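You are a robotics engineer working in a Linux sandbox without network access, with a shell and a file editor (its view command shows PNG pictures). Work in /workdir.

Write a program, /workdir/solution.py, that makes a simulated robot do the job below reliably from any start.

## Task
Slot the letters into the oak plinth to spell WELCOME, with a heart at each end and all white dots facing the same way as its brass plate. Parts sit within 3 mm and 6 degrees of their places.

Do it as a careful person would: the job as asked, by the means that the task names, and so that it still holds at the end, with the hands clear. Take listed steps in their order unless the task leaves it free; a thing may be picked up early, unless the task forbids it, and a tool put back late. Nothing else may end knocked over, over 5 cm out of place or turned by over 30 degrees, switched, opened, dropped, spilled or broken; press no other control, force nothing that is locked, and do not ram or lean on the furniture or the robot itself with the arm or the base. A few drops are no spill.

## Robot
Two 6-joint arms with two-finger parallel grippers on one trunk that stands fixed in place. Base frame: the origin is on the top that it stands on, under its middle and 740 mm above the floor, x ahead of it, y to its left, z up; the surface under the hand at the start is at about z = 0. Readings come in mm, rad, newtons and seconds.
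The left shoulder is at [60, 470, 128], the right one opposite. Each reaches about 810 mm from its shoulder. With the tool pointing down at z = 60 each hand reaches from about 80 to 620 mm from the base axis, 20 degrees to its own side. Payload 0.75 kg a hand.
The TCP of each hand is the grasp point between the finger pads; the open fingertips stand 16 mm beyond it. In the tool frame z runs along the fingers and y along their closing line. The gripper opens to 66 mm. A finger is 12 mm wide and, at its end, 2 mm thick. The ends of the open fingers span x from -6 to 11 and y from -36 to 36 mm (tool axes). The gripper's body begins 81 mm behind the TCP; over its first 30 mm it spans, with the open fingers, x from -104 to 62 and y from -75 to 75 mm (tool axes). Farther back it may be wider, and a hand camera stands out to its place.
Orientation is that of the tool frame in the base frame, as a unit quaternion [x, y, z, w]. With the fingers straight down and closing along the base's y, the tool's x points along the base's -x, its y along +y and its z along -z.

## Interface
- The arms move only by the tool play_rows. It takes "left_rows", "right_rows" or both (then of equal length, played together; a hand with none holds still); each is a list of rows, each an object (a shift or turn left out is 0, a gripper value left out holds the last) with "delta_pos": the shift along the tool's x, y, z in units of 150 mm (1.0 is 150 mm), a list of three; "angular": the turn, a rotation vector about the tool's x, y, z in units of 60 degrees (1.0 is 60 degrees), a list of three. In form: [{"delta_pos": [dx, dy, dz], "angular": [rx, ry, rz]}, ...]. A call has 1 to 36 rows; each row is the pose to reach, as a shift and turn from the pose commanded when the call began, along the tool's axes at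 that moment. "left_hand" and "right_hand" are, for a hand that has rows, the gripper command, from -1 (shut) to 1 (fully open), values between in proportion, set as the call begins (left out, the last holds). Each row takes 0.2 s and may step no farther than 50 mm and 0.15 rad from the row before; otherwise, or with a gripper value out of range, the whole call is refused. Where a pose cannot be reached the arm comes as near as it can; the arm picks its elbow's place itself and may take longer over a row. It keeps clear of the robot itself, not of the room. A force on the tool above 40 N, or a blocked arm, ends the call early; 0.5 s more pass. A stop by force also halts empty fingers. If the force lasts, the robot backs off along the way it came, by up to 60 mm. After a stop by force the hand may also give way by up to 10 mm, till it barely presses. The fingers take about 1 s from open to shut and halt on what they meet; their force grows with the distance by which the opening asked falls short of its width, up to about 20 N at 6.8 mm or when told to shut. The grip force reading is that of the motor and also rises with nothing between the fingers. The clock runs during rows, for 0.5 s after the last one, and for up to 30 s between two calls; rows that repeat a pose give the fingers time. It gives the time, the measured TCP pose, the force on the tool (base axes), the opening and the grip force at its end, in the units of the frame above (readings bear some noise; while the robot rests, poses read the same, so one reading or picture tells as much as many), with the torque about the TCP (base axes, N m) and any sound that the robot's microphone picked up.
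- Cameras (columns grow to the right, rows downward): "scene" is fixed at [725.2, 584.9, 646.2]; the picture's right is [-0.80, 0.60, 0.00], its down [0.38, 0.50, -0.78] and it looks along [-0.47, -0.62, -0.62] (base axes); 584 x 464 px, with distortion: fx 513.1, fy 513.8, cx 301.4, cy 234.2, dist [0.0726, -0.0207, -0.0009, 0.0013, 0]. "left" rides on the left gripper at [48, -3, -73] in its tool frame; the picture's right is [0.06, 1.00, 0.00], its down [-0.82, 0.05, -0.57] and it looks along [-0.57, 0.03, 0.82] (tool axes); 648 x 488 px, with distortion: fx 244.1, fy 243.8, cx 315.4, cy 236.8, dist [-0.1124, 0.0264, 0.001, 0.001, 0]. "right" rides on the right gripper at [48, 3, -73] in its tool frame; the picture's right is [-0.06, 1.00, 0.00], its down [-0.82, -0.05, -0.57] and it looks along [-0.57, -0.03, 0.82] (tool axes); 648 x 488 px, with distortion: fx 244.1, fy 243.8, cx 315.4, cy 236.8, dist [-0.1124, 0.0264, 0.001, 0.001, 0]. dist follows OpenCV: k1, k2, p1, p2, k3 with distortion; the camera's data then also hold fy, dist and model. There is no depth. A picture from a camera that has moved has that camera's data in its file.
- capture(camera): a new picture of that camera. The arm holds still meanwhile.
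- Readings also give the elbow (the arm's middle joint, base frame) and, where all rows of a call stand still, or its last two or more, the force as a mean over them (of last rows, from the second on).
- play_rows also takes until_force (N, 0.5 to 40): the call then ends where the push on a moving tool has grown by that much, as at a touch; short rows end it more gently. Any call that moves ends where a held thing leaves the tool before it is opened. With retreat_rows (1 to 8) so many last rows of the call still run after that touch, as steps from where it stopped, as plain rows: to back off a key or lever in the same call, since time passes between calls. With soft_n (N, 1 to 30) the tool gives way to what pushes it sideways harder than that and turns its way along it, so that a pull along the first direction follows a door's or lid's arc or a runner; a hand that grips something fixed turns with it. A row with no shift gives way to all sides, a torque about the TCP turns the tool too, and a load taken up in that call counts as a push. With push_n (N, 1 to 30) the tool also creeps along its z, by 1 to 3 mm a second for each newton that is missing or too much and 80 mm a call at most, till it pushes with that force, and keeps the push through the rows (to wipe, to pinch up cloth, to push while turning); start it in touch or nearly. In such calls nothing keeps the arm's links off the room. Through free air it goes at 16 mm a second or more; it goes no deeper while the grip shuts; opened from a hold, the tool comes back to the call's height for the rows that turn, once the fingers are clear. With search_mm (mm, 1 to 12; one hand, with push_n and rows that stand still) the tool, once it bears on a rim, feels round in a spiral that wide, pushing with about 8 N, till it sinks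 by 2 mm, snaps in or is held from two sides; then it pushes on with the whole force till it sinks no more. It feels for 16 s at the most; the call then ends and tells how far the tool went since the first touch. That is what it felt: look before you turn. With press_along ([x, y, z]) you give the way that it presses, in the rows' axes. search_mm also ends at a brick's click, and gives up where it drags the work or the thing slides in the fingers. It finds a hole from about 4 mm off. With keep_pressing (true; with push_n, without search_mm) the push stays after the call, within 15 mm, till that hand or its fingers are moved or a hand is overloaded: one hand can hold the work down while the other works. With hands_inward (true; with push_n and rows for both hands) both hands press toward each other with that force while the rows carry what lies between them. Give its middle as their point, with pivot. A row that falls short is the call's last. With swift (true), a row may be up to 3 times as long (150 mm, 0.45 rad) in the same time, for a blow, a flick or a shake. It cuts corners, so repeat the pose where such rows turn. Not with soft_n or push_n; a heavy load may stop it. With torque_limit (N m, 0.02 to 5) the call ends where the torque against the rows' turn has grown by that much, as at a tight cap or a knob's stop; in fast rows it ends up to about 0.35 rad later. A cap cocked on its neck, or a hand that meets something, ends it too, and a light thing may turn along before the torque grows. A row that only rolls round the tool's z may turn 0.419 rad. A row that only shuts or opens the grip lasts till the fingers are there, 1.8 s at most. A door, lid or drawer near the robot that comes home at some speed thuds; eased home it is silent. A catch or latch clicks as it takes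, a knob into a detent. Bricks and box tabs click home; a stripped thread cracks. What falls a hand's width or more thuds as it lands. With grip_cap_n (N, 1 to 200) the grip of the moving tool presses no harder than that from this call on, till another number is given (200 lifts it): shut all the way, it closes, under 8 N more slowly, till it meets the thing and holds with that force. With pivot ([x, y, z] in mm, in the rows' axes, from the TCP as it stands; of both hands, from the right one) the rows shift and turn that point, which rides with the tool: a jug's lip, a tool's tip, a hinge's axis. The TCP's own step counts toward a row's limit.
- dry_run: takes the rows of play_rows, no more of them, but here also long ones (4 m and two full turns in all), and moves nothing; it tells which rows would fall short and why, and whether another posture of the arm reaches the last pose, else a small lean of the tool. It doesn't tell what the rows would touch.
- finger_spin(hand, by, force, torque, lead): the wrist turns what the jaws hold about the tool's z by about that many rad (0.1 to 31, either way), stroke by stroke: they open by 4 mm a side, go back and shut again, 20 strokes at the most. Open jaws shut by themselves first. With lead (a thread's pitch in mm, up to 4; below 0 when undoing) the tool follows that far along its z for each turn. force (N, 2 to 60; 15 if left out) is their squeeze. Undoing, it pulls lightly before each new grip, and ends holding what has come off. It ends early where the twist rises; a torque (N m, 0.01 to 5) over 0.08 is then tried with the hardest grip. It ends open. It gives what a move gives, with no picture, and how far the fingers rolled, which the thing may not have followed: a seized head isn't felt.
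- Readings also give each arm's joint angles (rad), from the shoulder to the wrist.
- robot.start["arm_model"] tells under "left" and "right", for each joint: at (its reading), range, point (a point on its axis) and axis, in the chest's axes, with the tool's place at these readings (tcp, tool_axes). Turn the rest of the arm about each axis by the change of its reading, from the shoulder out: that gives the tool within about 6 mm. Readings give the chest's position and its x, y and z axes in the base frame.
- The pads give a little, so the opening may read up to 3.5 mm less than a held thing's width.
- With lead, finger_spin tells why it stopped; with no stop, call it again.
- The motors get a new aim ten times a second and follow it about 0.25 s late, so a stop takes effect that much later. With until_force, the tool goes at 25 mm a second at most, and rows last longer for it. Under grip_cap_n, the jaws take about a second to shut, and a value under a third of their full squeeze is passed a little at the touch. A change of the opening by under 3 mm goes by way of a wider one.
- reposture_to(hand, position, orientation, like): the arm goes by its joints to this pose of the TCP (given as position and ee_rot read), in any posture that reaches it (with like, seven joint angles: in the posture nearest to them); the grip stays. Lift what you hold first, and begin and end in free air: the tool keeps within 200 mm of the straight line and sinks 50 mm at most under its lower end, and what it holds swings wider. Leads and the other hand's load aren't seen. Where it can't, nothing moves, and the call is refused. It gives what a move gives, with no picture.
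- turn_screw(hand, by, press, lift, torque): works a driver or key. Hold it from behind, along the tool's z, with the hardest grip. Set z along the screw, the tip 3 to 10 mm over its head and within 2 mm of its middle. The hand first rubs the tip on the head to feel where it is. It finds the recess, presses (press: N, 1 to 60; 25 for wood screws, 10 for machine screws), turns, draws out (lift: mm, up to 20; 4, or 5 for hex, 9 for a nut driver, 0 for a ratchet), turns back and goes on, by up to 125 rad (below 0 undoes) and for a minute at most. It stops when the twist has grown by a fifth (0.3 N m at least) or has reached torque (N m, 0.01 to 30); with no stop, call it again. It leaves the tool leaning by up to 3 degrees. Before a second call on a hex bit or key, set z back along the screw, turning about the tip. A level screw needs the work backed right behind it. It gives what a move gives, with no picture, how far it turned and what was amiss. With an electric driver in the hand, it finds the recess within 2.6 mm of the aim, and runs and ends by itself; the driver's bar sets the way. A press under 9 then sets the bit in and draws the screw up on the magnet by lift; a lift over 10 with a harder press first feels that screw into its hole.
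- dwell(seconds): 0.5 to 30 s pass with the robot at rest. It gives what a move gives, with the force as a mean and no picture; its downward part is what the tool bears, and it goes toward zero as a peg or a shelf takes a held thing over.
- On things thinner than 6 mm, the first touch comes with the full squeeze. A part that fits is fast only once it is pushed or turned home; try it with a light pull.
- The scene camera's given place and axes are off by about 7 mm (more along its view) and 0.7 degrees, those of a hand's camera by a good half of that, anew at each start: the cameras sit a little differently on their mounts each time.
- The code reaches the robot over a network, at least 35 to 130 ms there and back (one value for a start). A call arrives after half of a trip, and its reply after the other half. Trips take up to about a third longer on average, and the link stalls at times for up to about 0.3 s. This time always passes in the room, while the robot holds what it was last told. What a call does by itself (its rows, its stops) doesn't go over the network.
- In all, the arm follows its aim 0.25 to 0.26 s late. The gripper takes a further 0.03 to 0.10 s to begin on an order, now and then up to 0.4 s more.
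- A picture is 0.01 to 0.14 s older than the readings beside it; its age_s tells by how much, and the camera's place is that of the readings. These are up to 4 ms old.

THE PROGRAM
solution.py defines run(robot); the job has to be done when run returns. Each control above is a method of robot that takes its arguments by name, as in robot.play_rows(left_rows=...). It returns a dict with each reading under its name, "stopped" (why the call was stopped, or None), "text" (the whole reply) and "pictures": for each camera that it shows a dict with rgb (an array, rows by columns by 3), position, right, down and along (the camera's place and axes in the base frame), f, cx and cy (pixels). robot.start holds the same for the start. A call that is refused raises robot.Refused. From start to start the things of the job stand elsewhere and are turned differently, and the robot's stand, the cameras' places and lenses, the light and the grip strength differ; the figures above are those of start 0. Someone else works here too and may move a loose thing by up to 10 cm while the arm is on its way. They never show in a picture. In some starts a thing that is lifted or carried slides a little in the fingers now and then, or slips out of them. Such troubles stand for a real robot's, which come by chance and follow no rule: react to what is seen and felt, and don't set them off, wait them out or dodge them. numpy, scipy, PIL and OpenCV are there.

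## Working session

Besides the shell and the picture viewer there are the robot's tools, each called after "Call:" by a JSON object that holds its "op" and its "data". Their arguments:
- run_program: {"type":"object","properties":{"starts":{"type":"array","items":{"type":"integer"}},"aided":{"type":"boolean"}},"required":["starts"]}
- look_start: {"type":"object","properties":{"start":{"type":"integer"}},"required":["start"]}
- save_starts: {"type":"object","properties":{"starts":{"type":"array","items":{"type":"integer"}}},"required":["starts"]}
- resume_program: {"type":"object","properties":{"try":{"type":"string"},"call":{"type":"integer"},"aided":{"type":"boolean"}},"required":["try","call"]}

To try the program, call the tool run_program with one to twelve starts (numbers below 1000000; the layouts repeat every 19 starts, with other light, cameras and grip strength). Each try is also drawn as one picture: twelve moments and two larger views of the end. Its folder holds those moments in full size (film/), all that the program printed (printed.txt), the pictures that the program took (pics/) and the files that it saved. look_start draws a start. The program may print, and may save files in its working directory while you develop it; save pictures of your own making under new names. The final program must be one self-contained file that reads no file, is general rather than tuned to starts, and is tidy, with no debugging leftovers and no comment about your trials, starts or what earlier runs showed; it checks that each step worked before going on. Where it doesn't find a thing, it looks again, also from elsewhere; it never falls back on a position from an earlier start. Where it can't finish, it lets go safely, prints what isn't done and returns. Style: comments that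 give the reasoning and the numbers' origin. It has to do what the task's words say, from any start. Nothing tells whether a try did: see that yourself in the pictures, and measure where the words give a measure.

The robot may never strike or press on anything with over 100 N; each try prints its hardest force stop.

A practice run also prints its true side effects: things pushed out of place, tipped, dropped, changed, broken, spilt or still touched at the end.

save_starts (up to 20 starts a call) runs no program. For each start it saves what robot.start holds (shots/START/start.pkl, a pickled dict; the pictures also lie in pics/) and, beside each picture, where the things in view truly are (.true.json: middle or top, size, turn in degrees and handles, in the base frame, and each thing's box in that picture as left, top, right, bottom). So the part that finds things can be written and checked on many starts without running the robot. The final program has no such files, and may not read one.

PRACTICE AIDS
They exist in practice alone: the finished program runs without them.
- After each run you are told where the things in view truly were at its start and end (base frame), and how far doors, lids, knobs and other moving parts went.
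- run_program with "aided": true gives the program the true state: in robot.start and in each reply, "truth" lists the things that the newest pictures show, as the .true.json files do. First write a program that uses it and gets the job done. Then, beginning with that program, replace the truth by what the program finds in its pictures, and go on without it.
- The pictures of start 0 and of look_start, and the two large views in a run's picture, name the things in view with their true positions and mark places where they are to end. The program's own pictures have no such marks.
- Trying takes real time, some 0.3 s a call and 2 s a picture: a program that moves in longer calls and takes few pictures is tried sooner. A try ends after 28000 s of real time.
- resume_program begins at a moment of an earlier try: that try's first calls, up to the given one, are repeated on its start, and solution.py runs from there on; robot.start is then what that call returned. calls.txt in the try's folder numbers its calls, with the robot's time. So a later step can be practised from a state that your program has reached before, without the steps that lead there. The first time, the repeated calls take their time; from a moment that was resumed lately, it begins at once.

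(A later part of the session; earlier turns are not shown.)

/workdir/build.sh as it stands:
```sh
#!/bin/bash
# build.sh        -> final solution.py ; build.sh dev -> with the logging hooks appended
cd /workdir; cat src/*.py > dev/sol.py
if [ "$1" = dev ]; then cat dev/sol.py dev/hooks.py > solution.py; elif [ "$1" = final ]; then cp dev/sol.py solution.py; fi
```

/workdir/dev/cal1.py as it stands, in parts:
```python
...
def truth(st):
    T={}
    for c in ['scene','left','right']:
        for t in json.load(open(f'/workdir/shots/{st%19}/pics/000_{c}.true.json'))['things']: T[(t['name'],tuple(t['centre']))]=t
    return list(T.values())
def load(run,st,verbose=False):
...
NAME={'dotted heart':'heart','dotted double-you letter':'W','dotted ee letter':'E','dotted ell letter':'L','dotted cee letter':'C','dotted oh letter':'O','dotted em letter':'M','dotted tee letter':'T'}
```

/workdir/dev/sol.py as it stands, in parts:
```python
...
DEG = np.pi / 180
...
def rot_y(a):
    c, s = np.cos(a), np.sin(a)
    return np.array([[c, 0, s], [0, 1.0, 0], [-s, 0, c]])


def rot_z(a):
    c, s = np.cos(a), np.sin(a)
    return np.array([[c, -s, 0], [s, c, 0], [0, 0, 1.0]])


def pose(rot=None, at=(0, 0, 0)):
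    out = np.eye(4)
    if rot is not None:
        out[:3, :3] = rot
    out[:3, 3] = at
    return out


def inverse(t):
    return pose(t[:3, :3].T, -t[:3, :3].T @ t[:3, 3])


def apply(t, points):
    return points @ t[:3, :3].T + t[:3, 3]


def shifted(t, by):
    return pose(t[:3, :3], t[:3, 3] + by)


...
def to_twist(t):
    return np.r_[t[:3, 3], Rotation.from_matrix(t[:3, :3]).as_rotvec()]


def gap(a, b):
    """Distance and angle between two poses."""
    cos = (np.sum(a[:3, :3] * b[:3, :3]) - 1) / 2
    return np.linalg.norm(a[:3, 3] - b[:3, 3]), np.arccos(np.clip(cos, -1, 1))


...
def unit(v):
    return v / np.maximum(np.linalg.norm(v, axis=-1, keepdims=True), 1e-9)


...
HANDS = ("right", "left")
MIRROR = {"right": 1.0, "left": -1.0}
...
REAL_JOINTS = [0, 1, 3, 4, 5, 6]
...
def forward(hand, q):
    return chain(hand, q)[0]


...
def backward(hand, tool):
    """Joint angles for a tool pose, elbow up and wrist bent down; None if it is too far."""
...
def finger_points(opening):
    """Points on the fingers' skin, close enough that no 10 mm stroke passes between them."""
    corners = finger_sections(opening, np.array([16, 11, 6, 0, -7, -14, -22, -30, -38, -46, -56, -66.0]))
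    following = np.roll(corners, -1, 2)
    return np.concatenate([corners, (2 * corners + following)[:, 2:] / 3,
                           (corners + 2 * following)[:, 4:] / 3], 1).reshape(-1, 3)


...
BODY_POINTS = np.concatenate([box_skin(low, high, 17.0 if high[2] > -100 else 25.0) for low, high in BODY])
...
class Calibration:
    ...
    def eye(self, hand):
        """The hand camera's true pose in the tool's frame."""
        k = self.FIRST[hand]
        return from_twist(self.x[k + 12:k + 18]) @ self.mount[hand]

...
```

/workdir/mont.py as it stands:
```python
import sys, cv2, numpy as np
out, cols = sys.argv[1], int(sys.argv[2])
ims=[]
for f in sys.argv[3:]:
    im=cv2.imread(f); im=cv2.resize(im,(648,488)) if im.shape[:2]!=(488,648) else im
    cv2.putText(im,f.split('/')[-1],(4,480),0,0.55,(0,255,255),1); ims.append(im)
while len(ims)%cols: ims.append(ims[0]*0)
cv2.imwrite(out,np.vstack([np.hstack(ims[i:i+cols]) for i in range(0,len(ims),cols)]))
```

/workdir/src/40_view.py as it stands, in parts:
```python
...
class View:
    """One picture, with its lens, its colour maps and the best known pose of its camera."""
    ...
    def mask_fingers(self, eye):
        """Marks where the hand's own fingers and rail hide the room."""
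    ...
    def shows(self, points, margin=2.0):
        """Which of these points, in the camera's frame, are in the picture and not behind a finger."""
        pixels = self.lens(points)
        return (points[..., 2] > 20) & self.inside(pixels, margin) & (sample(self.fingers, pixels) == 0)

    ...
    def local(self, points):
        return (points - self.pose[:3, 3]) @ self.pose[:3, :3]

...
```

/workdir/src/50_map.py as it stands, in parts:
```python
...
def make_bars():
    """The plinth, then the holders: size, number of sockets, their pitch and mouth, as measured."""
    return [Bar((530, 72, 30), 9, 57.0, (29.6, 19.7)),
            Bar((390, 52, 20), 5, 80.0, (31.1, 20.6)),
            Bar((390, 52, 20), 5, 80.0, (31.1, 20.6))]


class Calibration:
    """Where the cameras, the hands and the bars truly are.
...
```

View /workdir/start0/pics/000_scene.png

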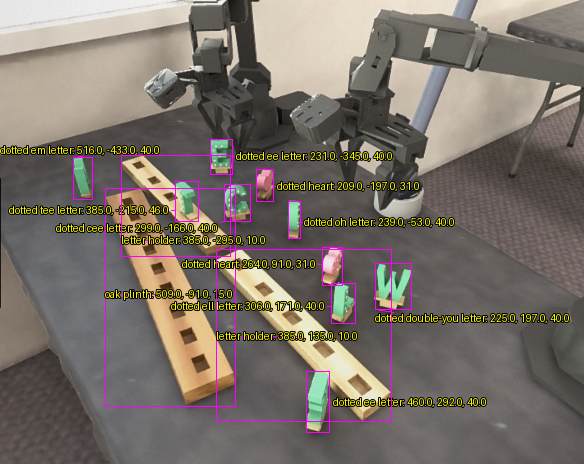

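```bash
cd /workdir; cat solution.py; cat dev/cal1.py; cat dev/kin.py; ls runs; ls runs/006_start10 runs/006_start10/pics | head -80
```

```text
import sys; sys.path.insert(0,'/workdir/dev')
from kin import *
def run(robot):
    m=Mover(robot); rng=np.random.default_rng(1)
    park=np.array([0.0,-0.3,1.5,0,1.8,0])
    for h in ('right','left'):
        o='left' if h=='right' else 'right'
        m.joint_move(o,park)
        s=SIDE[h]; n=0
        while n<9:
            p=np.array([rng.uniform(220,540),-s*rng.uniform(-80,400),rng.uniform(150,230)])
            head=np.arctan2(p[1]+470*s,p[0]-60)
            T=pose(rz(head+rng.uniform(-1.7,1.7))@ry(np.pi-rng.uniform(-0.4,0.6)),p)
            q=ik(h,T)
            if q is None or q[2]<0.45 or q[4]<0.3 or q[4]>2.1: continue
            m.joint_move(h,q); m.cap(h); n+=1
    m.joint_move('left',park)
    m.joint_move('right',ik('right',pose(rz(1.57)@ry(np.pi),[250,-60,200])))
    m.joint_move('left',ik('left',pose(rz(-1.57)@ry(np.pi-0.9),[250,150,285])))
    for g in (1,-.3):
        for yaw in (0,90,180):
            m.joint_move('right',ik('right',pose(rz(np.radians(yaw))@ry(np.pi),[250,-60,200])),right_hand=g); robot.dwell(seconds=1); m.r=robot.dwell(seconds=.5); m.cap('left',tag='fingers'); m.cap('right',tag='own')
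    m.save()
import sys,pickle,json,time; sys.path.insert(0,'/workdir/dev')
from sol import *
np.set_printoptions(linewidth=200,suppress=True,precision=2)
def truth(st):
    T={}
    for c in ['scene','left','right']:
        for t in json.load(open(f'/workdir/shots/{st%19}/pics/000_{c}.true.json'))['things']: T[(t['name'],tuple(t['centre']))]=t
    return list(T.values())
def load(run,st,verbose=False):
    D=pickle.load(open(f'/workdir/runs/{run}_start{st}/log.pkl','rb')); bars=make_bars(); cal=Calibration(D['start'],bars)
    tb=[t for t in truth(st) if 'dotted' not in t['name']]
    for k,t in enumerate(tb):
        cal.put_bar(k,*t['centre'][:2],t['yaw']*DEG); s=cal.bar_slice(k); cal.cov[s,s]=np.diag([.3,.3,.3*DEG])**2
    V=[]
    for e in D['log']:
        if e['kind']!='pic' or e['tag'].startswith('step'): continue
        c=e['c']; v=View(c,e['pic'],*(() if c=='scene' else (np.array(e['r'][c+'_joint angles'])[REAL_JOINTS],e['r'][c+'_opening']))); v.tag=e['tag']; c=='scene' or v.mask_fingers(cal.eye(c))
        d=cal.doubt(v); t=time.time(); cal.fit([v],cal.align(v)); cal.commit(); V.append(v)
        if verbose: print(c,v.tag,round(d,1),cal.agreement(v),v.slack[:3],v.slack[3:]/DEG,round(time.time()-t,2))
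    x=cal.x.copy(); cal2=Calibration(D['start'],bars)
    for k,t in enumerate(tb):
        cal2.put_bar(k,*t['centre'][:2],t['yaw']*DEG); s=cal.bar_slice(k); cal2.cov[s,s]=np.diag([.3,.3,.3*DEG])**2
    cal2.x=x; cal2.fit(V,(3,2,2)); cal2.commit()
    return D,cal2,V
if __name__=='__main__':
  for run,st in (('004',0),('004',6),('004',12),('006',9),('006',10)):
    D,cal,V=load(run,st,st==9)
    for h in HANDS:
        k=cal.FIRST[h]; x=cal.x[k:k+18]; S=np.array([v.slack for v in V if v.camera==h]); print(st,h,x[:6]/DEG,x[6:9],x[9:12]/DEG,x[12:15],x[15:]/DEG,'slack',S[:,:3].std(0),S[:,3:].std(0)/DEG)
NAME={'dotted heart':'heart','dotted double-you letter':'W','dotted ee letter':'E','dotted ell letter':'L','dotted cee letter':'C','dotted oh letter':'O','dotted em letter':'M','dotted tee letter':'T'}
import numpy as np
from scipy.spatial.transform import Rotation as Rot
SIDE={'right':1.0,'left':-1.0}
def rz(a):
    c,s=np.cos(a),np.sin(a); return np.array([[c,-s,0],[s,c,0],[0,0,1.]])
def ry(a):
    c,s=np.cos(a),np.sin(a); return np.array([[c,0,s],[0,1.,0],[-s,0,c]])
def rx(a):
    c,s=np.cos(a),np.sin(a); return np.array([[1.,0,0],[0,c,-s],[0,s,c]])
def pose(R,p):
    T=np.eye(4);T[:3,:3]=R;T[:3,3]=p;return T
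L3=199.8
def fk(h,q,frames=False):
    s=SIDE[h]; p0=np.array([60,-470*s,128.])
    R0=rz(s*q[0]); R1=R0@ry(q[1]); p1=p0+R1@[59.55,0,300]
    R2=R1@ry(q[2]); p2=p1+R2@[0,0,300]
    R3=R2@rz(s*q[3]); R4=R3@ry(q[4]); R5=R4@rz(s*q[5]); p=p2+R5@[0,0,L3]
    if frames:
        ax=np.array([s*R0[:,2],R0[:,1],R0[:,1],s*R2[:,2],R3[:,1],s*R4[:,2]])
        return pose(R5,p),np.array([p0,p0,p1,p2,p2,p2]),ax
    return pose(R5,p)
LO=np.array([-3.054,-1.815,0.035,-3.054,-1.8326,-3.054]);HI=np.array([3.054,1.2217,3.107,3.054,2.199,3.054])
def ik(h,T):
    s=SIDE[h]; w=T[:3,3]-L3*T[:3,2]-[60,-470*s,128.]
    a=np.arctan2(w[1],w[0]); r=np.hypot(w[0],w[1]); d=np.hypot(r,w[2]); U=np.hypot(59.55,300); b=np.arctan2(59.55,300)
    c=(d*d-U*U-9e4)/(2*U*300)
    if abs(c)>1: return None
    e=np.arccos(c); q1=np.arctan2(r,w[2])-np.arctan2(300*np.sin(e),U+300*c)-b; q2=e+b
    M=(rz(a)@ry(q1+q2)).T@T[:3,:3]
    q4=np.arccos(np.clip(M[2,2],-1,1)); q3=np.arctan2(M[1,2],M[0,2]); q5=np.arctan2(M[2,1],-M[2,0])
    q=np.array([s*a,q1,q2,s*q3,q4,s*q5])
    return q if np.all(q>LO) and np.all(q<HI) else None
def joints(r,h): return np.array(r[h+'_joint angles'])[[0,1,3,4,5,6]]
def tool(r,h): return pose(Rot.from_quat(r[h+'_ee_rot']).as_matrix(),r[h+'_position'])
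class Mover:
    def __init__(s,robot):
        s.robot=robot; s.log=[]; s.r=robot.start
        s.cmd={h:pose(ry(np.pi),robot.start[h+'_position']) for h in SIDE}
        s.start=robot.start
    def rows(s,h,Ts):
        I=np.linalg.inv(s.cmd[h]); out=[]
        for T in Ts:
            D=I@T; out.append({'delta_pos':[float(x) for x in D[:3,3]/150],'angular':[float(x) for x in Rot.from_matrix(D[:3,:3]).as_rotvec()/(np.pi/3)]})
        return out
    def play(s,h,Ts,tag='',**kw):
        for i in range(0,len(Ts),18):
            r=s.robot.play_rows(**{h+'_rows':s.rows(h,Ts[i:i+18])},**kw); s.cmd[h]=Ts[i:i+18][-1]; s.r=r
            if r['stopped']: print('STOP',r['stopped'])
        s.log.append(dict(kind='move',h=h,cmd=s.cmd[h].copy(),r={k:v for k,v in r.items() if k!='truth'},tag=tag)); return r
    def joint_move(s,h,q,step=35,**kw):
        q0=ik(h,s.cmd[h]); n=2
        while True:
            Ts=[fk(h,q0+(q-q0)*i/n) for i in range(n+1)]
            if all(np.linalg.norm(a[:3,3]-b[:3,3])<step and Rot.from_matrix(a[:3,:3].T@b[:3,:3]).magnitude()<0.14 for a,b in zip(Ts,Ts[1:])): break
            n+=1
        return s.play(h,Ts[1:],**kw)
    def line(s,h,T,step=30,**kw):
        T0=s.cmd[h]; w=Rot.from_matrix(T0[:3,:3].T@T[:3,:3]).as_rotvec(); d=T[:3,3]-T0[:3,3]
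        n=int(max(1,np.ceil(np.linalg.norm(d)/step),np.ceil(np.linalg.norm(w)/.14)))
        return s.play(h,[pose(T0[:3,:3]@Rot.from_rotvec(w*(i+1)/n).as_matrix(),T0[:3,3]+d*(i+1)/n) for i in range(n)],**kw)
    def cap(s,c,tag=''):
        r=s.robot.capture(camera=c); s.log.append(dict(kind='pic',c=c,pic=r['pictures'][c],r={k:v for k,v in s.r.items() if k not in('truth','pictures')},tag=tag,truth=r.get('truth'))); return r
    def save(s):
        import pickle; pickle.dump(dict(start=s.start,log=s.log),open('log.pkl','wb'))
002_start3
003_start0
004_start0
004_start12
004_start6
005_start0
006_start10
006_start9
007_start8
runs/006_start10:
calls.txt
film
film.png
log.pkl
pics
printed.txt
solution.py

runs/006_start10/pics:
000_left.json
000_left.png
000_right.json
000_right.png
000_scene.json
000_scene.png
004_right.json
004_right.png
006_right.json
006_right.png
008_right.json
008_right.png
011_right.json
011_right.png
014_right.json
014_right.png
016_right.json
016_right.png
019_right.json
019_right.png
021_right.json
021_right.png
024_right.json
024_right.png
026_right.json
026_right.png
031_right.json
031_right.png
038_right.json
038_right.png
046_right.json
046_right.png
053_right.json
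053_right.png
058_right.json
058_right.png
065_right.json
065_right.png
071_right.json
071_right.png
077_right.json
077_right.png
083_right.json
083_right.png
089_right.json
089_right.png
095_right.json
095_right.png
101_left.json
101_left.png
103_left.json
103_left.png
105_left.json
105_left.png
108_left.json
108_left.png
110_left.json
110_left.png
112_left.json
112_left.png
115_left.json
115_left.png
117_left.json
117_left.png
119_left.json
119_left.png
122_left.json
122_left.png
126_left.json
126_left.png
```

```bash
cd /workdir; python mont.py v/a.png 2 runs/006_start10/pics/004_right.png runs/006_start10/pics/014_right.png runs/006_start10/pics/103_left.png runs/006_start10/pics/053_right.png; cat > dev/layouts.py <<'EOF'
from cal1 import *
import matplotlib
EOF
python -c "import matplotlib; print(matplotlib.__version__)"; python - <<'EOF'
import sys; sys.path.insert(0,'dev')
from cal1 import *
for st in range(19):
    print(st, '; '.join(f"{NAME.get(t['name'],t['name'][:6])} {t['centre'][0]:.0f},{t['centre'][1]:.0f},{t['centre'][2]:.0f} y{t['yaw']:.0f}" for t in truth(st)))
EOF
```

```text
0 oak pl 509,-91,15 y80; heart 209,-197,31 y31; W 225,197,40 y-56; E 231,-345,40 y146; L 306,171,40 y-160; C 299,-166,40 y160; O 239,-53,40 y-132; M 516,-433,40 y71; E 460,292,40 y36; heart 264,91,31 y-152; T 385,-215,46 y90; letter 385,135,10 y90; letter 385,-295,10 y90
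1 oak pl 414,-113,15 y92; heart 333,-378,31 y87; W 378,213,40 y-104; E 382,-427,40 y59; L 218,-34,40 y-79; C 224,-169,40 y53; O 220,-101,40 y105; M 361,-519,40 y-30; E 200,189,40 y122; heart 285,5,37 y90; letter 285,85,10 y90; T 285,-265,46 y90; letter 285,-345,10 y90
2 oak pl 506,-69,15 y-96; heart 244,-197,31 y138; W 218,272,40 y-165; E 241,-350,40 y173; L 240,204,40 y166; C 290,-89,40 y25; O 395,-14,46 y97; M 469,-422,40 y-126; E 303,406,40 y-56; heart 231,44,31 y136; T 335,-215,46 y90; letter 376,145,10 y97; letter 335,-295,10 y90
3 oak pl 437,-123,15 y97; heart 117,-193,31 y-161; W 401,197,40 y-75; E 374,-435,9 y63; L 82,58,40 y76; C 285,-185,46 y90; O 192,-57,23 y175; M 175,-328,40 y-157; E 215,262,9 y-115; heart 126,-96,31 y43; T 285,-265,46 y90; letter 295,96,10 y87; letter 285,-345,10 y90
4 oak pl 448,-32,15 y88; heart 201,-185,31 y135; W 203,251,40 y104; E 222,-354,40 y36; L 191,115,40 y-127; C 188,-121,40 y113; O 192,33,23 y-14; M 155,-286,40 y81; E 475,304,40 y-142; heart 362,79,31 y39; T 285,-165,46 y90; letter 285,185,10 y90; letter 285,-245,10 y90
5 oak pl 558,-174,15 y109; heart 272,-347,31 y-13; W 493,254,25 y177; E 312,-497,22 y-131; L 305,129,9 y-106; C 316,-270,40 y-145; O 333,-43,40 y113; M 236,-507,40 y-173; E 248,199,40 y131; heart 395,9,37 y91; letter 394,89,10 y91; T 393,-277,46 y90; letter 393,-357,10 y90
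6 oak pl 511,-150,15 y92; heart 278,-281,31 y66; W 518,220,40 y-6; E 229,-322,40 y-81; L 151,27,40 y-94; C 301,-202,40 y-142; O 334,-28,40 y91; M 234,-528,40 y-73; E 285,243,9 y58; heart 265,-75,31 y144; T 385,-265,46 y90; letter 385,85,10 y90; letter 385,-345,10 y90
7 oak pl 533,-131,15 y86; heart 282,-251,31 y23; W 489,198,40 y-55; E 260,-400,40 y6; L 287,55,22 y-144; C 245,-78,40 y87; O 304,22,40 y116; M 208,-448,40 y-151; E 441,356,40 y133; heart 449,42,31 y92; letter 385,85,10 y90; T 385,-265,46 y90; letter 385,-345,10 y90
8 oak pl 339,-82,15 y89; heart 101,-247,31 y-101; W 210,257,40 y88; E 99,-350,40 y94; L 146,107,40 y150; C 167,-106,40 y-15; O 99,-65,40 y-18; M 154,-344,40 y160; E 462,264,40 y-150; heart 241,61,37 y88; letter 244,141,10 y88; letter 235,-295,10 y90; T 235,-215,46 y90
9 oak pl 531,-141,15 y105; heart 261,-267,37 y84; W 567,200,40 y153; E 376,-284,40 y61; L 239,-18,40 y40; C 392,-211,40 y106; O 319,-8,40 y48; M 522,-503,40 y150; E 467,192,40 y-106; heart 385,5,37 y90; T 269,-188,46 y84; letter 385,85,10 y90; letter 261,-267,10 y84
10 oak pl 529,-134,15 y85; heart 269,-211,31 y-92; W 544,233,40 y5; E 225,-327,40 y145; L 450,145,9 y-35; C 329,-224,40 y79; O 274,-65,40 y-15; M 268,-439,40 y105; E 259,271,40 y148; heart 333,-33,24 y-99; letter 379,65,10 y88; T 385,-265,46 y90; letter 385,-345,10 y90
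11 oak pl 491,-92,15 y80; heart 240,-306,24 y-163; W 214,112,40 y-68; E 547,-401,40 y4; L 351,155,46 y90; C 246,-257,9 y99; O 263,-101,40 y67; M 215,-453,40 y-74; E 163,136,40 y69; heart 270,16,31 y157; letter 351,155,10 y90; T 335,-215,46 y90; letter 335,-295,10 y90
12 oak pl 479,-99,15 y82; heart 175,-201,31 y115; W 507,238,40 y-123; E 268,-308,40 y-23; L 229,178,40 y-53; C 261,-242,40 y-49; O 222,-72,40 y168; M 227,-491,40 y-149; E 377,376,40 y86; heart 219,81,31 y3; letter 335,135,10 y90; T 335,-215,46 y90; letter 335,-295,10 y90
13 oak pl 477,-83,15 y92; heart 189,-229,31 y133; W 344,195,46 y91; E 228,-307,40 y-112; L 239,77,40 y62; C 241,-123,40 y152; O 348,-45,46 y91; M 403,-390,40 y12; E 227,316,40 y134; heart 213,1,31 y-37; T 335,-215,46 y90; letter 345,115,10 y91; letter 335,-295,10 y90
14 oak pl 396,-33,15 y91; heart 327,-268,9 y86; W 54,216,40 y95; E 181,-233,40 y102; L 189,164,40 y165; C 169,-123,40 y63; O 126,13,40 y124; M 391,-411,24 y-4; E 303,337,40 y-79; heart 298,123,37 y99; T 260,-208,46 y96; letter 285,203,10 y99; letter 269,-288,10 y96
15 oak pl 500,-77,15 y83; heart 284,-328,31 y59; W 335,215,46 y90; E 398,-379,40 y-14; L 208,182,40 y-39; C 255,-123,40 y-106; O 258,26,40 y-52; M 465,-467,40 y-4; E 438,240,40 y14; heart 335,55,37 y90; letter 335,135,10 y90; T 335,-215,46 y90; letter 335,-295,10 y90
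16 oak pl 376,-121,15 y94; heart 128,-231,31 y-129; W 262,204,46 y90; E 143,-377,49 y-165; L 168,-57,40 y-66; C 263,-146,46 y89; O 262,-36,46 y90; M 375,-460,40 y-34; E 127,300,40 y101; heart 262,44,37 y90; T 262,-226,46 y89; letter 262,124,10 y90; letter 260,-306,10 y89
17 oak pl 416,-74,15 y91; heart 285,-295,37 y90; W 170,102,40 y-21; E 85,-350,40 y170; L 104,44,40 y148; C 340,-134,40 y101; O 233,-88,40 y-85; M 329,-543,40 y-128; E 360,266,40 y-145; heart 335,70,31 y69; T 285,-215,46 y90; letter 285,135,10 y90; letter 285,-295,10 y90
18 oak pl 533,-104,15 y-96; heart 385,-345,37 y90; W 340,168,40 y160; E 239,-273,40 y68; L 179,-79,40 y-21; C 385,-185,46 y90; O 271,-103,40 y82; M 537,-435,40 y91; E 256,223,40 y43; heart 413,25,37 y87; T 385,-265,46 y90; letter 417,105,10 y87; letter 385,-345,10 y90Traceback (most recent call last):
  File "<string>", line 1, in <module>
    import matplotlib; print(matplotlib.__version__)
    ^^^^^^^^^^^^^^^^^
ModuleNotFoundError: No module named 'matplotlib'
```

View /workdir/v/a.png

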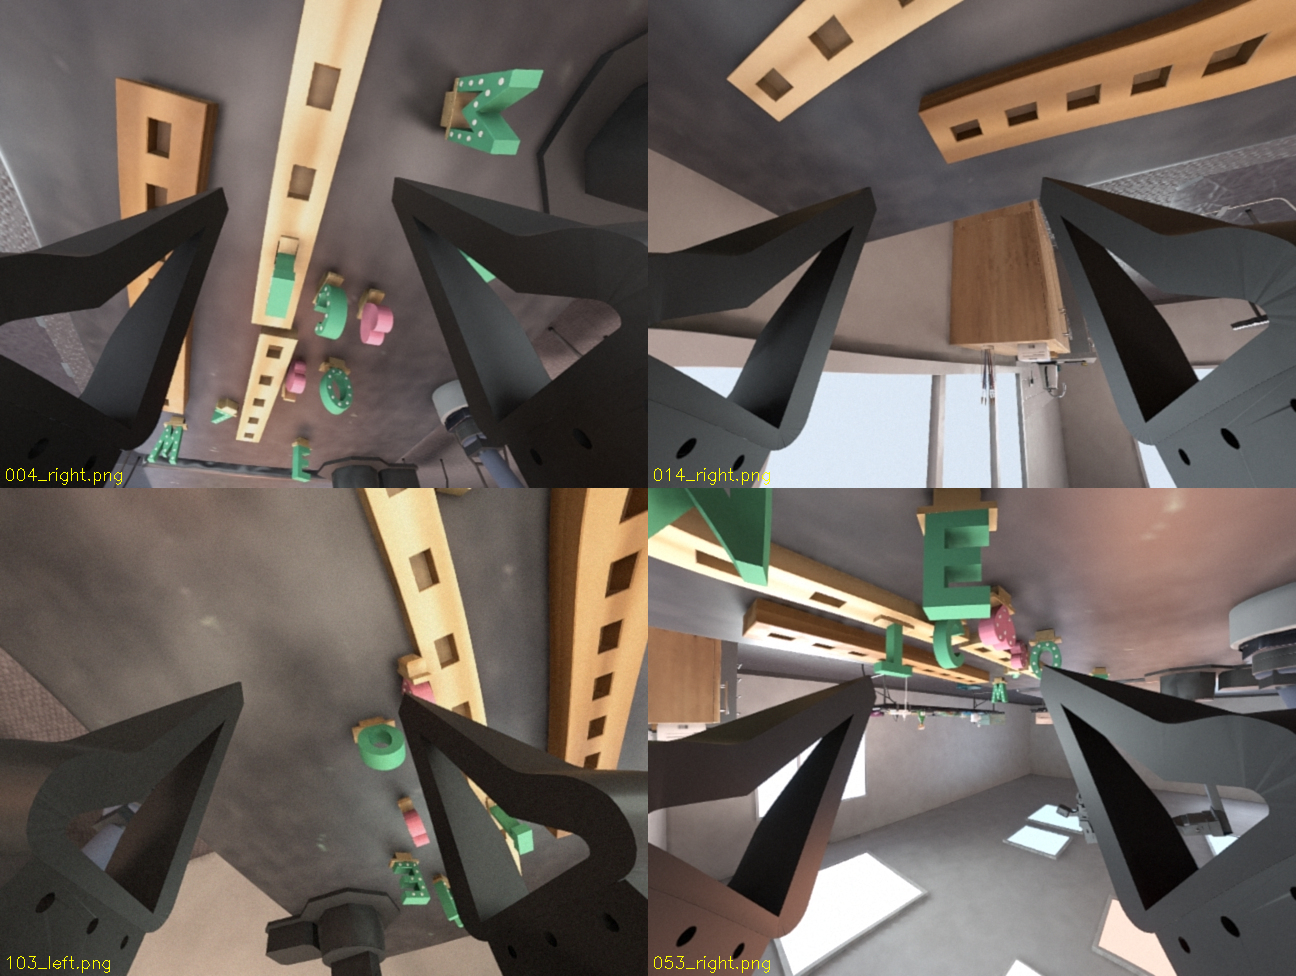

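```bash
cd /workdir; df -h . | tail -1; du -sh runs; head -c 1500 runs/006_start10/calls.txt; python - <<'EOF'
import pickle,numpy as np
from PIL import Image
D=pickle.load(open('runs/006_start10/log.pkl','rb'))
e=[e for e in D['log'] if e['kind']=='pic'][0]
print({k:v for k,v in e['r'].items() if k!='text'}); print(e['r']['text']); print({k:v for k,v in e['pic'].items() if k!='rgb'})
im=np.array(Image.open('runs/006_start10/pics/004_right.png')); print(im.shape, [np.abs(im.astype(int)-x['pic']['rgb']).max() for x in D['log'] if x['kind']=='pic' and x['c']=='right'][:3])
print(D['start'].keys()); print(D['start']['arm_model']['right'].keys()); print(e['truth'][:3] if e['truth'] else None)
EOF
```

```text
/dev/vda        252G  2.4G   79G   3% /
585M	runs
1 2.8 s play_rows
2 6.2 s play_rows
3 6.3 s capture
4 8.8 s play_rows
5 8.9 s capture
6 11.1 s play_rows
7 11.2 s capture
8 15.3 s play_rows
9 15.4 s capture
10 17.0 s play_rows
11 17.1 s capture
12 19.0 s play_rows
13 19.1 s capture
14 22.7 s play_rows
15 22.8 s capture
16 24.8 s play_rows
17 24.9 s capture
18 28.4 s play_rows
19 28.5 s capture
20 29.9 s play_rows
21 30.0 s capture
22 34.7 s play_rows
23 35.8 s play_rows
24 37.4 s play_rows
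25 37.5 s capture
26 39.1 s play_rows
27 43.6 s play_rows
28 47.6 s play_rows
29 48.8 s play_rows
30 48.9 s capture
31 50.1 s play_rows
32 54.7 s play_rows
33 58.9 s play_rows
34 60.5 s play_rows
35 62.1 s play_rows
36 62.2 s capture
37 63.8 s play_rows
38 68.4 s play_rows
39 72.3 s play_rows
40 73.5 s play_rows
41 73.6 s capture
42 75.2 s play_rows
43 79.2 s play_rows
44 80.4 s play_rows
45 80.5 s capture
46 81.7 s play_rows
47 86.4 s play_rows
48 90.4 s play_rows
49 91.6 s play_rows
50 91.7 s capture
51 93.2 s play_rows
52 97.7 s play_rows
53 98.7 s play_rows
54 100.3 s play_rows
55 100.5 s capture
56 102.1 s play_rows
57 107.0 s play_rows
58 107.9 s play_rows
59 108.9 s play_rows
60 109.0 s capture
61 110.6 s play_rows
62 112.3 s play_rows
63 116.3 s play_rows
64 117.9 s play_rows
65 118.0 s capture
66 119.6 s play_rows
67 124.2 s play_rows
68 126.3 s play_rows
69 128.0 s play_rows
70 128.1 s capture
71 129.7 s play_rows
72 134.9 s play_rows
73 138.1 s play_rows
74 139.3 s play_rows
75 139.4 s capture
76 140.7 s play_rows
77 141.5 s pl{'stopped': None, 'clock': 6.2, 'left_position': [340.8, 469.9, 340.2], 'left_ee_rot': [-0.001, 0.998, -0.003, 0.062], 'left_wrist_force': [4.4, -0.2, 2.0], 'left_moment': [-0.05, -0.05, 0.01], 'left_opening': 66.0, 'left_finger_force': 0.2, 'left_joint angles': [-0.005, -0.276, 0.0, 1.487, 0.009, 1.808, -0.003], 'left_elbow': [35.2, 469.8, 433.0], 'right_position': [384.6, -375.2, 160.0], 'right_ee_rot': [0.784, -0.619, 0.024, 0.034], 'right_wrist_force': [5.0, 3.3, 0.6], 'right_moment': [-0.02, 0.13, -0.06], 'right_opening': 66.0, 'right_finger_force': 0.0, 'right_joint angles': [0.33, -0.024, 0.0, 1.833, -0.08, 1.367, -1.459], 'right_elbow': [109.2, -453.0, 429.0], "right joints allow a turn about the tool's z of": [4.538, -1.571], 'chest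 position': [-0.1, 0.0, 128.0], 'chest axes': [[1.0, 0.0, 0.0], [0.0, 1.0, 0.0], [0.0, 0.0, 1.0]]}
clock: 6.2
left_position: [340.8, 469.9, 340.2]
left_ee_rot: [-0.001, 0.998, -0.003, 0.062]
left_wrist_force: [4.4, -0.2, 2.0]
left_moment: [-0.05, -0.05, 0.01]
left_opening: 66.0
left_finger_force: 0.2
left_joint angles: [-0.005, -0.276, 0.0, 1.487, 0.009, 1.808, -0.003]
left_elbow: [35.2, 469.8, 433.0]
right_position: [384.6, -375.2, 160.0]
right_ee_rot: [0.784, -0.619, 0.024, 0.034]
right_wrist_force: [5.0, 3.3, 0.6]
right_moment: [-0.02, 0.13, -0.06]
right_opening: 66.0
right_finger_force: 0.0
right_joint angles: [0.33, -0.024, 0.0, 1.833, -0.08, 1.367, -1.459]
right_elbow: [109.2, -453.0, 429.0]
right joints allow a turn about the tool's z of: [4.538, -1.571]
chest position: [-0.1, 0.0, 128.0]
chest axes: [[1.0, 0.0, 0.0], [0.0, 1.0, 0.0], [0.0, 0.0, 1.0]]
{'position': array([ 393.1, -416.5,  236.1]), 'right': array([-0.9844, -0.1744,  0.0198]), 'down': array([-0.1408,  0.8523,  0.5038]), 'along': array([-0.1048,  0.4932, -0.8636]), 'f': 244.1, 'cx': 315.4, 'cy': 236.8, 'fy': 243.8, 'dist': array([-0.1124,  0.0264,  0.001 ,  0.001 ,  0.    ]), 'model': 'radial', 'age_s': 0.021}
(488, 648, 3) [np.int64(0), np.int64(219), np.int64(225)]
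dict_keys(['stopped', 'text', 'clock', 'left_position', 'left_ee_rot', 'left_wrist_force', 'left_moment', 'left_opening', 'left_finger_force', 'left_joint angles', 'left_elbow', 'right_position', 'right_ee_rot', 'right_wrist_force', 'right_moment', 'right_opening', 'right_finger_force', 'right_joint angles', 'right_elbow', 'chest position', 'chest axes', 'truth', 'pictures', 'arm_model'])
dict_keys(['at', 'range', 'point', 'axis', 'slides', 'tcp', 'tool_axes'])
[{'name': 'oak plinth', 'centre': [529.0, -134.0, 15.0], 'size': [530.0, 72.0, 30.0], 'yaw': 85.0, 'tilt': 0, 'foot_top_z': [0.0, 30.0]}, {'name': 'dotted heart', 'centre': [269.0, -211.0, 31.0], 'size': [49.0, 18.0, 63.0], 'yaw': -92.0, 'tilt': 0, 'foot_top_z': [0.0, 63.0]}, {'name': 'dotted double-you letter', 'centre': [544.0, 233.0, 40.0], 'size': [52.0, 18.0, 79.0], 'yaw': 5.0, 'tilt': 0, 'foot_top_z': [0.0, 79.0]}]
```

```bash
cd /workdir; cat > dev/cover.py <<'EOF'
from cal1 import *
S=pickle.load(open('/workdir/shots/0/start.pkl','rb')); cal=Calibration(S,make_bars())
g=np.stack(np.meshgrid(np.arange(50,601,50),np.arange(-560,441,50),[50.]),-1).reshape(-1,3)
g=g[(np.hypot(g[:,0]-60,np.abs(g[:,1])-470)>110)&(np.hypot(g[:,0],g[:,1])>80)]
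az=np.arange(8)*np.pi/8; N=np.c_[np.cos(az),np.sin(az),0*az]
base={}
for h in HANDS:
    v=View(h,S['pictures'][h],None,4.0); v.mask_fingers(cal.eye(h)); base[h]=v
cv2.imwrite('/workdir/v/b.png',np.hstack([base[h].fingers*255 for h in HANDS]))
def tool_of(h,x,y,z,yaw,tilt):
    m=MIRROR[h]; return pose(rot_z(m*yaw*DEG)@rot_y(np.pi+tilt*DEG),(x,m*y,z))
G=np.r_[finger_points(66),BODY_POINTS]
def ev(c):
    out=[]
    for h in HANDS:
        T=tool_of(h,*c); q=backward(h,T)
        if q is None or q[2]<.6 or q[2]>2.6 or not .5<q[4]<2.0 or abs(q[5])>2.6 or abs(q[3])>1.0: return None
        P=apply(T,G)
        if P[:,2].min()<140 or np.hypot(P[:,0],P[:,1]).min()<130: return None
        v=base[h]; v.pose=T@cal.eye(h); L=v.local(g); d=np.linalg.norm(L,axis=1); s=v.shows(L,25)
        w=unit(v.pose[:3,3]-g); res=s*np.clip(300/d,0,1.2)
        out.append((res,np.abs(w@N.T)*res[:,None],w*s[:,None]))
    return out,q
rng=np.random.default_rng(0); C=[]
while len(C)<1500:
    c=(rng.integers(16,60)*10,rng.integers(-50,3)*10,rng.choice([160,180,200,220]),rng.integers(-12,12)*15,rng.integers(-3,3)*15)
    e=ev(c)
    if e: C.append((c,)+e)
def score(sel):
    R=np.array([o[0] for k in sel for o in C[k][1]]); F=np.array([o[1] for k in sel for o in C[k][1]]); W=np.array([o[2] for k in sel for o in C[k][1]])
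    n=(R**2).sum(0); f=np.sqrt((F**4).sum(0))**.5; 
    return (np.minimum(n,3.5)**.5).mean()/1.87+(np.minimum(f,.6)**.5).mean()/.77*1.5+0.3*np.percentile(n,3)/3.5+.5*np.percentile(f,3)/.6,n,f
for n in (7,):
    sel=list(rng.choice(len(C),n))
    for it in range(3):
        for i in range(n): sel[i]=max(range(len(C)),key=lambda k:score(sel[:i]+[k]+sel[i+1:])[0])
        s,nn,f=score(sel); print(n,s,np.percentile(nn,[0,3,10,50]),np.percentile(f,[0,3,10,50]))
    for k in sel: print(tuple(int(a) for a in C[k][0]),C[k][2])
EOF
cd dev; time python cover.py
```

```text
7 2.9474715647176617 [0.72 1.63 1.85 2.86] [0.03 0.51 0.62 0.78]
7 2.9905204537906096 [0.78 1.63 1.96 2.97] [0.03 0.55 0.65 0.81]
7 3.0120254691417534 [0.78 1.79 2.07 2.9 ] [0.03 0.55 0.64 0.83]
(430, -500, 160, 30, -45) [-0.39 -0.2   2.23  0.9   0.79 -1.46]
(450, -220, 200, 135, -45) [ 0.3   0.57  1.02  0.72  1.89 -1.95]
(170, -500, 180, 60, -45) [-1.32 -0.64  2.49  0.54  1.86 -2.36]
(340, -130, 200, -30, -45) [ 1.2   0.3   1.46 -0.77  1.55  1.81]
(280, -270, 180, 60, -45) [ 0.48 -0.59  2.46  0.65  0.68 -0.96]
(160, -350, 160, -60, -45) [ 1.45 -0.28  2.3  -0.45  1.77  2.56]
(270, -70, 220, 165, -30) [ 0.88  0.45  1.05  0.49  1.84 -1.91]
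real	0m15.227s
user	0m14.672s
sys	0m0.207s
```

View /workdir/v/b.png

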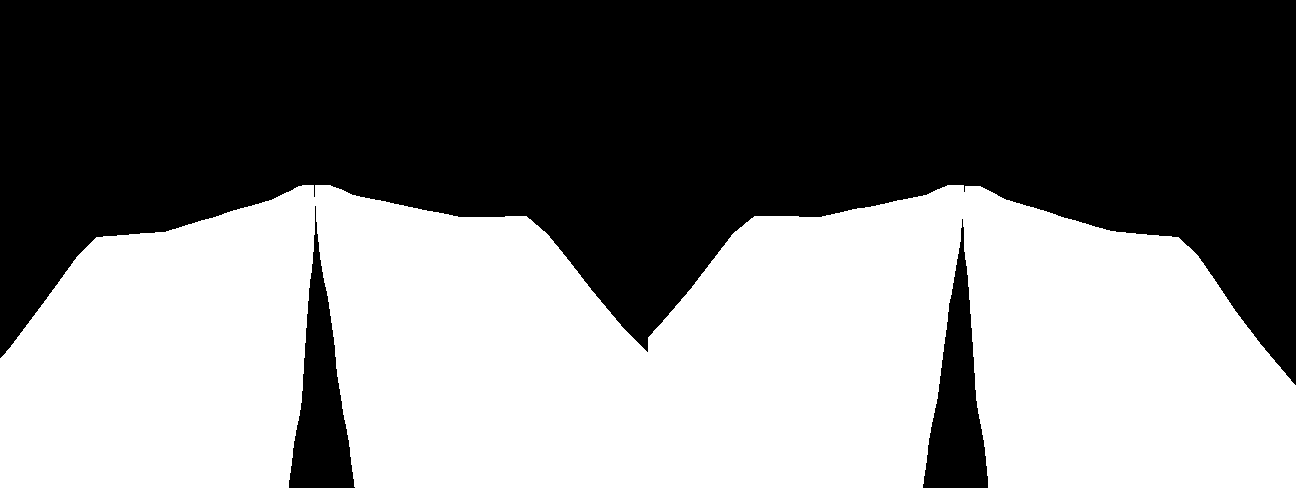

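```bash
cd /workdir/dev; sed -i 's/None,4.0)/None,66.0)/; s/rng.integers(-3,3)\*15/rng.integers(-3,2)*15/; s/for n in (7,)/for n in (8,)/' cover.py; python cover.py; python - <<'EOF'
from cal1 import *
D,cal,V=load('006',10)
ims=[]
for v in [v for v in V if v.camera!='scene' and v.opening>60][:1]+[v for v in V if v.camera=='left' and v.opening>60][1:2]+[v for v in V if v.camera!='scene' and v.opening<60][:2]:
    im=cv2.convertScaleAbs(v.rgb[...,::-1],alpha=1.6); c,_=cv2.findContours(v.fingers,cv2.RETR_LIST,cv2.CHAIN_APPROX_NONE); cv2.drawContours(im,c,-1,(0,0,255),1); ims.append(im)
print(len(ims)); ims+=ims[:4-len(ims)]
cv2.imwrite('/workdir/v/b.png',np.vstack([np.hstack(ims[:2]),np.hstack(ims[2:4])]))
EOF
```

```text
8 3.1128237753884096 [0.3  2.29 2.6  4.11] [0.08 0.54 0.63 0.84]
8 3.1162763052370512 [0.34 2.27 2.65 4.04] [0.05 0.55 0.64 0.84]
8 3.1162763052370512 [0.34 2.27 2.65 4.04] [0.05 0.55 0.64 0.84]
(330, 0, 180, 105, -45) [ 0.83  0.36  1.44  0.78  1.02 -1.32]
(340, -320, 180, 120, -45) [ 0.08  0.04  1.89  0.69  1.61 -2.13]
(170, -500, 180, 60, -45) [-1.32 -0.64  2.49  0.54  1.86 -2.36]
(210, -60, 160, -45, 0) [ 1.22  0.28  1.43 -0.    1.44  2.01]
(430, -150, 180, 75, -45) [ 0.5   0.13  1.77  0.78  0.81 -1.24]
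(570, -480, 160, 105, -45) [-0.26  0.86  0.63  0.74  1.99 -1.9 ]
(190, -370, 200, 0, -30) [ 1.28 -0.89  2.43 -0.5   1.45  1.3 ]
(400, -460, 160, 90, 15) [ 0.18 -0.01  1.84 -0.26  1.37 -1.33]
4
```

View /workdir/v/b.png

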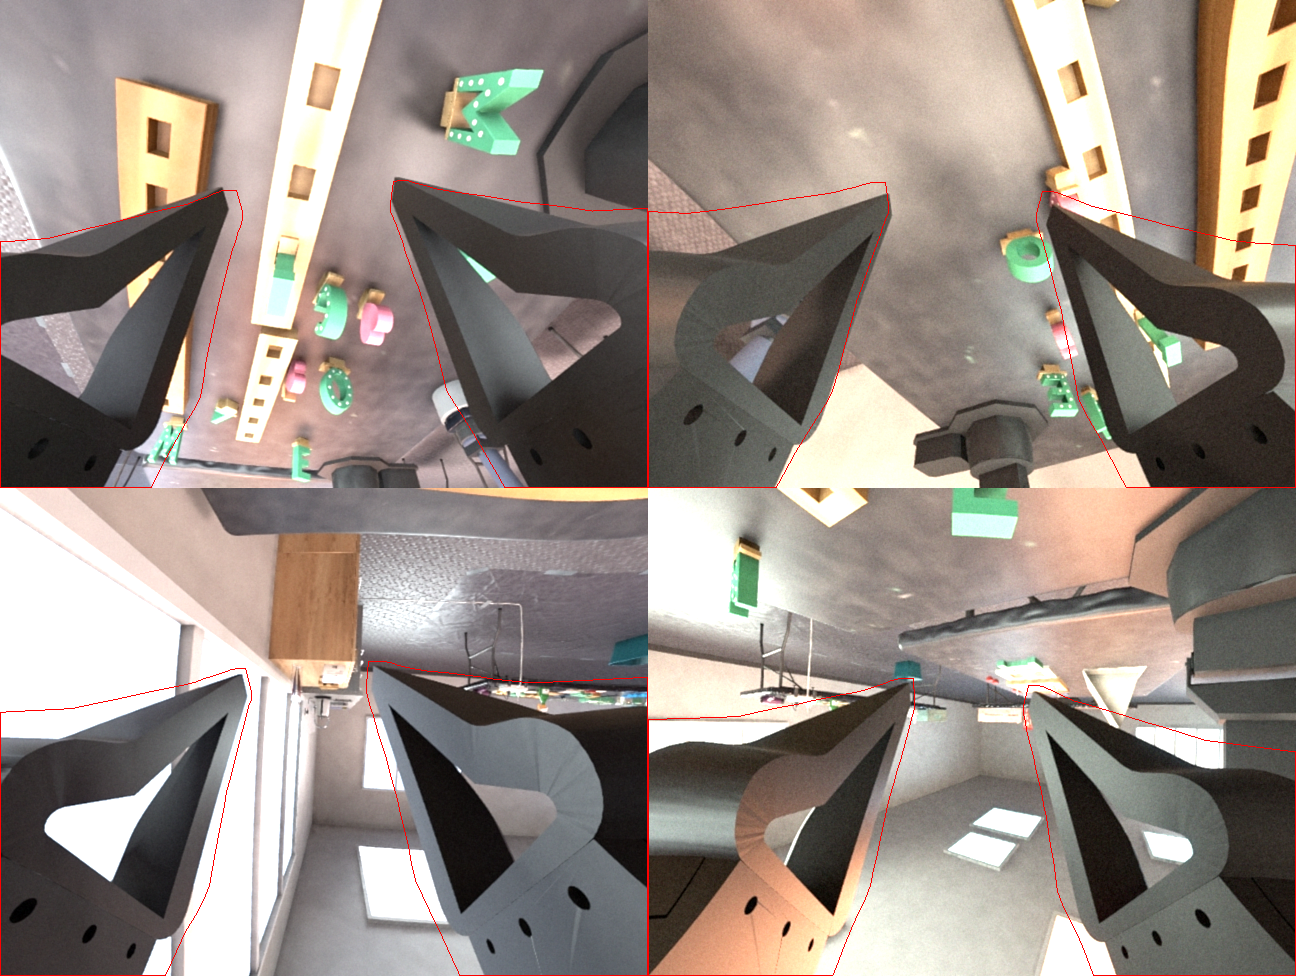

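```bash
cd /workdir; cat > src/25_arm.py <<'EOF'
# ---------------------------------------------------------------------------
# Moving an arm
# ---------------------------------------------------------------------------

class Stopped(Exception):
    """A move ended early."""


class Arm:
    """Drives one arm to given joint readings.

    Friction lets each soft joint rest anywhere within a band round its aim, and gravity shifts
    that band.  So each joint is aimed beyond its goal by the edge of the band towards which it
    moves.  The band's middle and half width are tracked by a small Kalman filter.
    """

    # Aim minus reading, measured over many moves (rad): middle and half width.
    SAG = np.array([0.0, -9.5, 9.5, 0.0, -15.0, 0.0]) / 1000
    PLAY = np.array([3.0, 14.5, 8.5, 5.0, 5.5, 7.5]) / 1000
    # The joints read in steps of 1.5 mrad.
    GRAIN = 0.0008

    def __init__(self, robot, hand):
        self.robot, self.hand = robot, hand
        self.band = np.stack([self.SAG, self.PLAY], 1)
        self.band_cov = np.tile(np.diag([0.004, 0.003]) ** 2, (6, 1, 1))
        self.aim = None
        self.read(robot.start)

    def read(self, reply):
        self.q = np.array(reply[self.hand + "_joint angles"])[REAL_JOINTS]
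        self.opening = reply[self.hand + "_opening"]
        self.grip = reply[self.hand + "_finger_force"]
        self.force = np.array(reply[self.hand + "_wrist_force"])

    def sync(self):
        """Rows count from the commanded pose, which no reading tells; a move by joints sets it."""
        self.aim = self.q + self.band[:, 0]
        tool = forward(self.hand, self.aim)
        self.read(self.robot.reposture_to(hand=self.hand, position=tool[:3, 3].tolist(),
                                          orientation=Rotation.from_matrix(tool[:3, :3]).as_quat().tolist(),
                                          like=np.insert(self.aim, 2, 0.0).tolist()))

    def rows(self, aims):
        here = inverse(forward(self.hand, self.aim))
        twists = [to_twist(here @ forward(self.hand, aim)) for aim in aims]
        return {self.hand + "_rows": [{"delta_pos": (t[:3] / 150).tolist(), "angular": (t[3:] / (60 * DEG)).tolist()}
                                      for t in twists]}

    def play(self, aims, **options):
        """Plays aims, in as many calls as it takes to keep each under 36 rows and half a turn."""
        while aims:
            here = forward(self.hand, self.aim)
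            count = next((k for k, aim in enumerate(aims) if k == 36 or gap(here, forward(self.hand, aim))[1] > 2.9),
                         len(aims))
            reply = self.robot.play_rows(**self.rows(aims[:count]), **options)
            self.read(reply)
            if reply["stopped"]:
                self.aim = self.q + self.band[:, 0]
                raise Stopped(reply["stopped"])
            self.aim, aims = aims[count - 1], aims[count:]

    def follow(self, path, step=45.0, rest=0, learn=True, **options):
        """Moves along a list of joint readings by at most step (mm) a row, then rests for some rows."""
        aims, q, aim, way = [], self.q, self.aim, np.zeros(6)
        for goal in subdivide(self.hand, [self.q] + list(path), step, step * 0.003)[1:]:
            moves = np.abs(goal - q) > self.GRAIN
            way = np.where(moves, np.sign(goal - q), way)
            q = np.where(moves, goal, q)
            aim = np.where(moves, goal + self.band[:, 0] + way * self.band[:, 1], aim)
            aims.append(aim)
        before = self.q
        self.play(subdivide(self.hand, [self.aim] + aims, 49.0, 0.148)[1:] + [aim] * rest, **options)
        if learn:
            self.learn(way, np.abs(self.q - before).max())
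        return way

    def learn(self, way, travel):
        for j in np.flatnonzero(way):
            cov, seen = self.band_cov[j], np.array([1.0, way[j]])
            cov += np.diag([0.004, 0.001]) ** 2 * (travel + 0.05)
            gain = cov @ seen / (seen @ cov @ seen + 0.001 ** 2)
            self.band[j] += gain * np.clip(self.aim[j] - self.q[j] - seen @ self.band[j], -0.01, 0.01)
            cov -= np.outer(gain, seen @ cov)


def subdivide(hand, path, shift, turn):
    """Fills a joint path in so that the tool steps no farther than shift and turn."""
    out = [path[0]]
    for a, b in zip(path, path[1:]):
        count = 1
        while True:
            points = [a + (b - a) * k / count for k in range(count + 1)]
            tools = [forward(hand, q) for q in points]
            steps = np.array([gap(s, t) for s, t in zip(tools, tools[1:])])
            excess = max((steps / [shift, turn]).max(), np.abs(b - a).max() / count / (2 * turn))
            if excess <= 1:
                break
            count = max(count + 1, int(count * excess))
        out += points[1:]
    return out


EOF
cat > dev/hooks.py <<'EOF'


# ---- development only: record every call for replay ----
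import pickle as _pickle, time as _time, traceback as _tb


class _Recorder:
    def __init__(self, robot):
        self._robot, self.start, self.Refused, self.log = robot, robot.start, robot.Refused, []

    def __getattr__(self, name):
        def call(**kw):
            try:
                r = getattr(self._robot, name)(**kw)
            except self.Refused as e:
                self.log.append((name, kw, e.args and str(e)))
                raise
            keep = dict(r)
            keep["pictures"] = {c: {k: v for k, v in p.items() if k != "rgb"} for c, p in (r.get("pictures") or {}).items()}
            self.log.append((name, kw, keep))
            return r
        return call


_run = run


def run(robot):
    rec = _Recorder(robot)
    t = _time.time()
    try:
        _run(rec)
    except Exception:
        _tb.print_exc()
        print("CRASH", _tb.format_exc()[-1500:])
    _pickle.dump(dict(start=robot.start, log=rec.log), open("rec.pkl", "wb"))
    print("real", round(_time.time() - t), "cpu", round(_time.process_time()), "calls", len(rec.log))
EOF
cat > dev/x1.py <<'EOF'

PARK = np.array([0.0, -0.3, 1.5, 0.0, 1.8, 0.0])
SURVEY = [(400, -250, 220, 90, 0), (430, -150, 180, 75, -45), (430, -130, 200, 0, 15), (330, 0, 180, 105, -45), (210, -60, 160, -45, 0),
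          (190, -370, 200, 0, -30), (400, -460, 160, 90, 15), (340, -320, 180, 120, -45), (570, -480, 160, 105, -45), (170, -500, 180, 60, -45)]
def run(robot):
    import pickle
    arms = {h: Arm(robot, h) for h in HANDS}; L=[]
    def go(a,q,tag,**kw):
        q0=a.q; way=a.follow([q],**kw); L.append(dict(h=a.hand,tag=tag,aim=a.aim.copy(),q=a.q.copy(),goal=q,way=way,q0=q0,band=a.band.copy()))
    for a in arms.values():
        q0=a.q; a.sync(); print(a.hand,'sync',((a.q-q0)*1000).round(1),((a.aim-a.q)*1000).round(1))
        go(a,PARK,'park')
    robot.capture(camera='scene')
    rng=np.random.default_rng(0)
    for h,a in arms.items():
        m=MIRROR[h]
        for x,y,z,yaw,tilt in SURVEY:
            q=backward(h,pose(rot_z(m*yaw*DEG)@rot_y(np.pi+tilt*DEG),(x,m*y,z)))
            go(a,q,'survey',rest=2); robot.capture(camera=h)
            if h=='right':
                go(a,q,'settle',rest=2)
                go(a,backward(h,shifted(forward(h,q),[0,0,-25])),'down',rest=2,step=10)
                go(a,backward(h,shifted(forward(h,q),[*rng.uniform(-3,3,2),-25])),'side',rest=2,step=10)
        go(a,PARK,'park')
    a=arms['right']
    for p,yaw in (((85,-350,60),0),((85,-350,60),90),((85,-350,60),180),((60,-60,60),90),((60,-60,60),0)):
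        q=backward('right',pose(rot_z(yaw*DEG)@rot_y(np.pi),p)); qs=[a.aim+(q-a.aim)*k/6 for k in range(1,7)]
        r=robot.dry_run(**a.rows(qs)); print(p,yaw,q.round(2),{k:v for k,v in r.items() if k!='truth'})
    pickle.dump(L,open('moves.pkl','wb'))
EOF
./build.sh; cat dev/sol.py dev/x1.py dev/hooks.py > solution.py; python - <<'EOF'
import sys; sys.path.insert(0,'/workdir'); from solution import *
G=np.r_[finger_points(66),BODY_POINTS]
qs=[PARK]+[backward('right',pose(rot_z(yaw*DEG)@rot_y(np.pi+tilt*DEG),(x,y,z))) for x,y,z,yaw,tilt in SURVEY]+[PARK]
for a,b in zip(qs,qs[1:]):
    P=np.concatenate([apply(forward('right',q),G) for q in subdivide('right',[a,b],45,.135)]); print(b.round(2),len(P)//len(G),P[:,2].min().round(),np.hypot(P[:,0],P[:,1]).min().round())
EOF
```

```text
[ 0.57  0.15  1.4   0.    1.59 -1.  ] 13 204.0 395.0
[ 0.5   0.13  1.77  0.78  0.81 -1.24] 8 163.0 376.0
[0.68 0.82 0.39 0.19 2.13 0.76] 18 163.0 383.0
[ 0.83  0.36  1.44  0.78  1.02 -1.32] 20 156.0 271.0
[ 1.22  0.28  1.43 -0.    1.44  2.01] 23 129.0 160.0
[ 1.28 -0.89  2.43 -0.5   1.45  1.3 ] 9 144.0 160.0
[ 0.18 -0.01  1.84 -0.26  1.37 -1.33] 16 144.0 314.0
[ 0.08  0.04  1.89  0.69  1.61 -2.13] 11 122.0 446.0
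[-0.26  0.86  0.63  0.74  1.99 -1.9 ] 9 143.0 446.0
[-1.32 -0.64  2.49  0.54  1.86 -2.36] 15 143.0 489.0
[ 0.  -0.3  1.5  0.   1.8  0. ] 15 163.0 489.0
```

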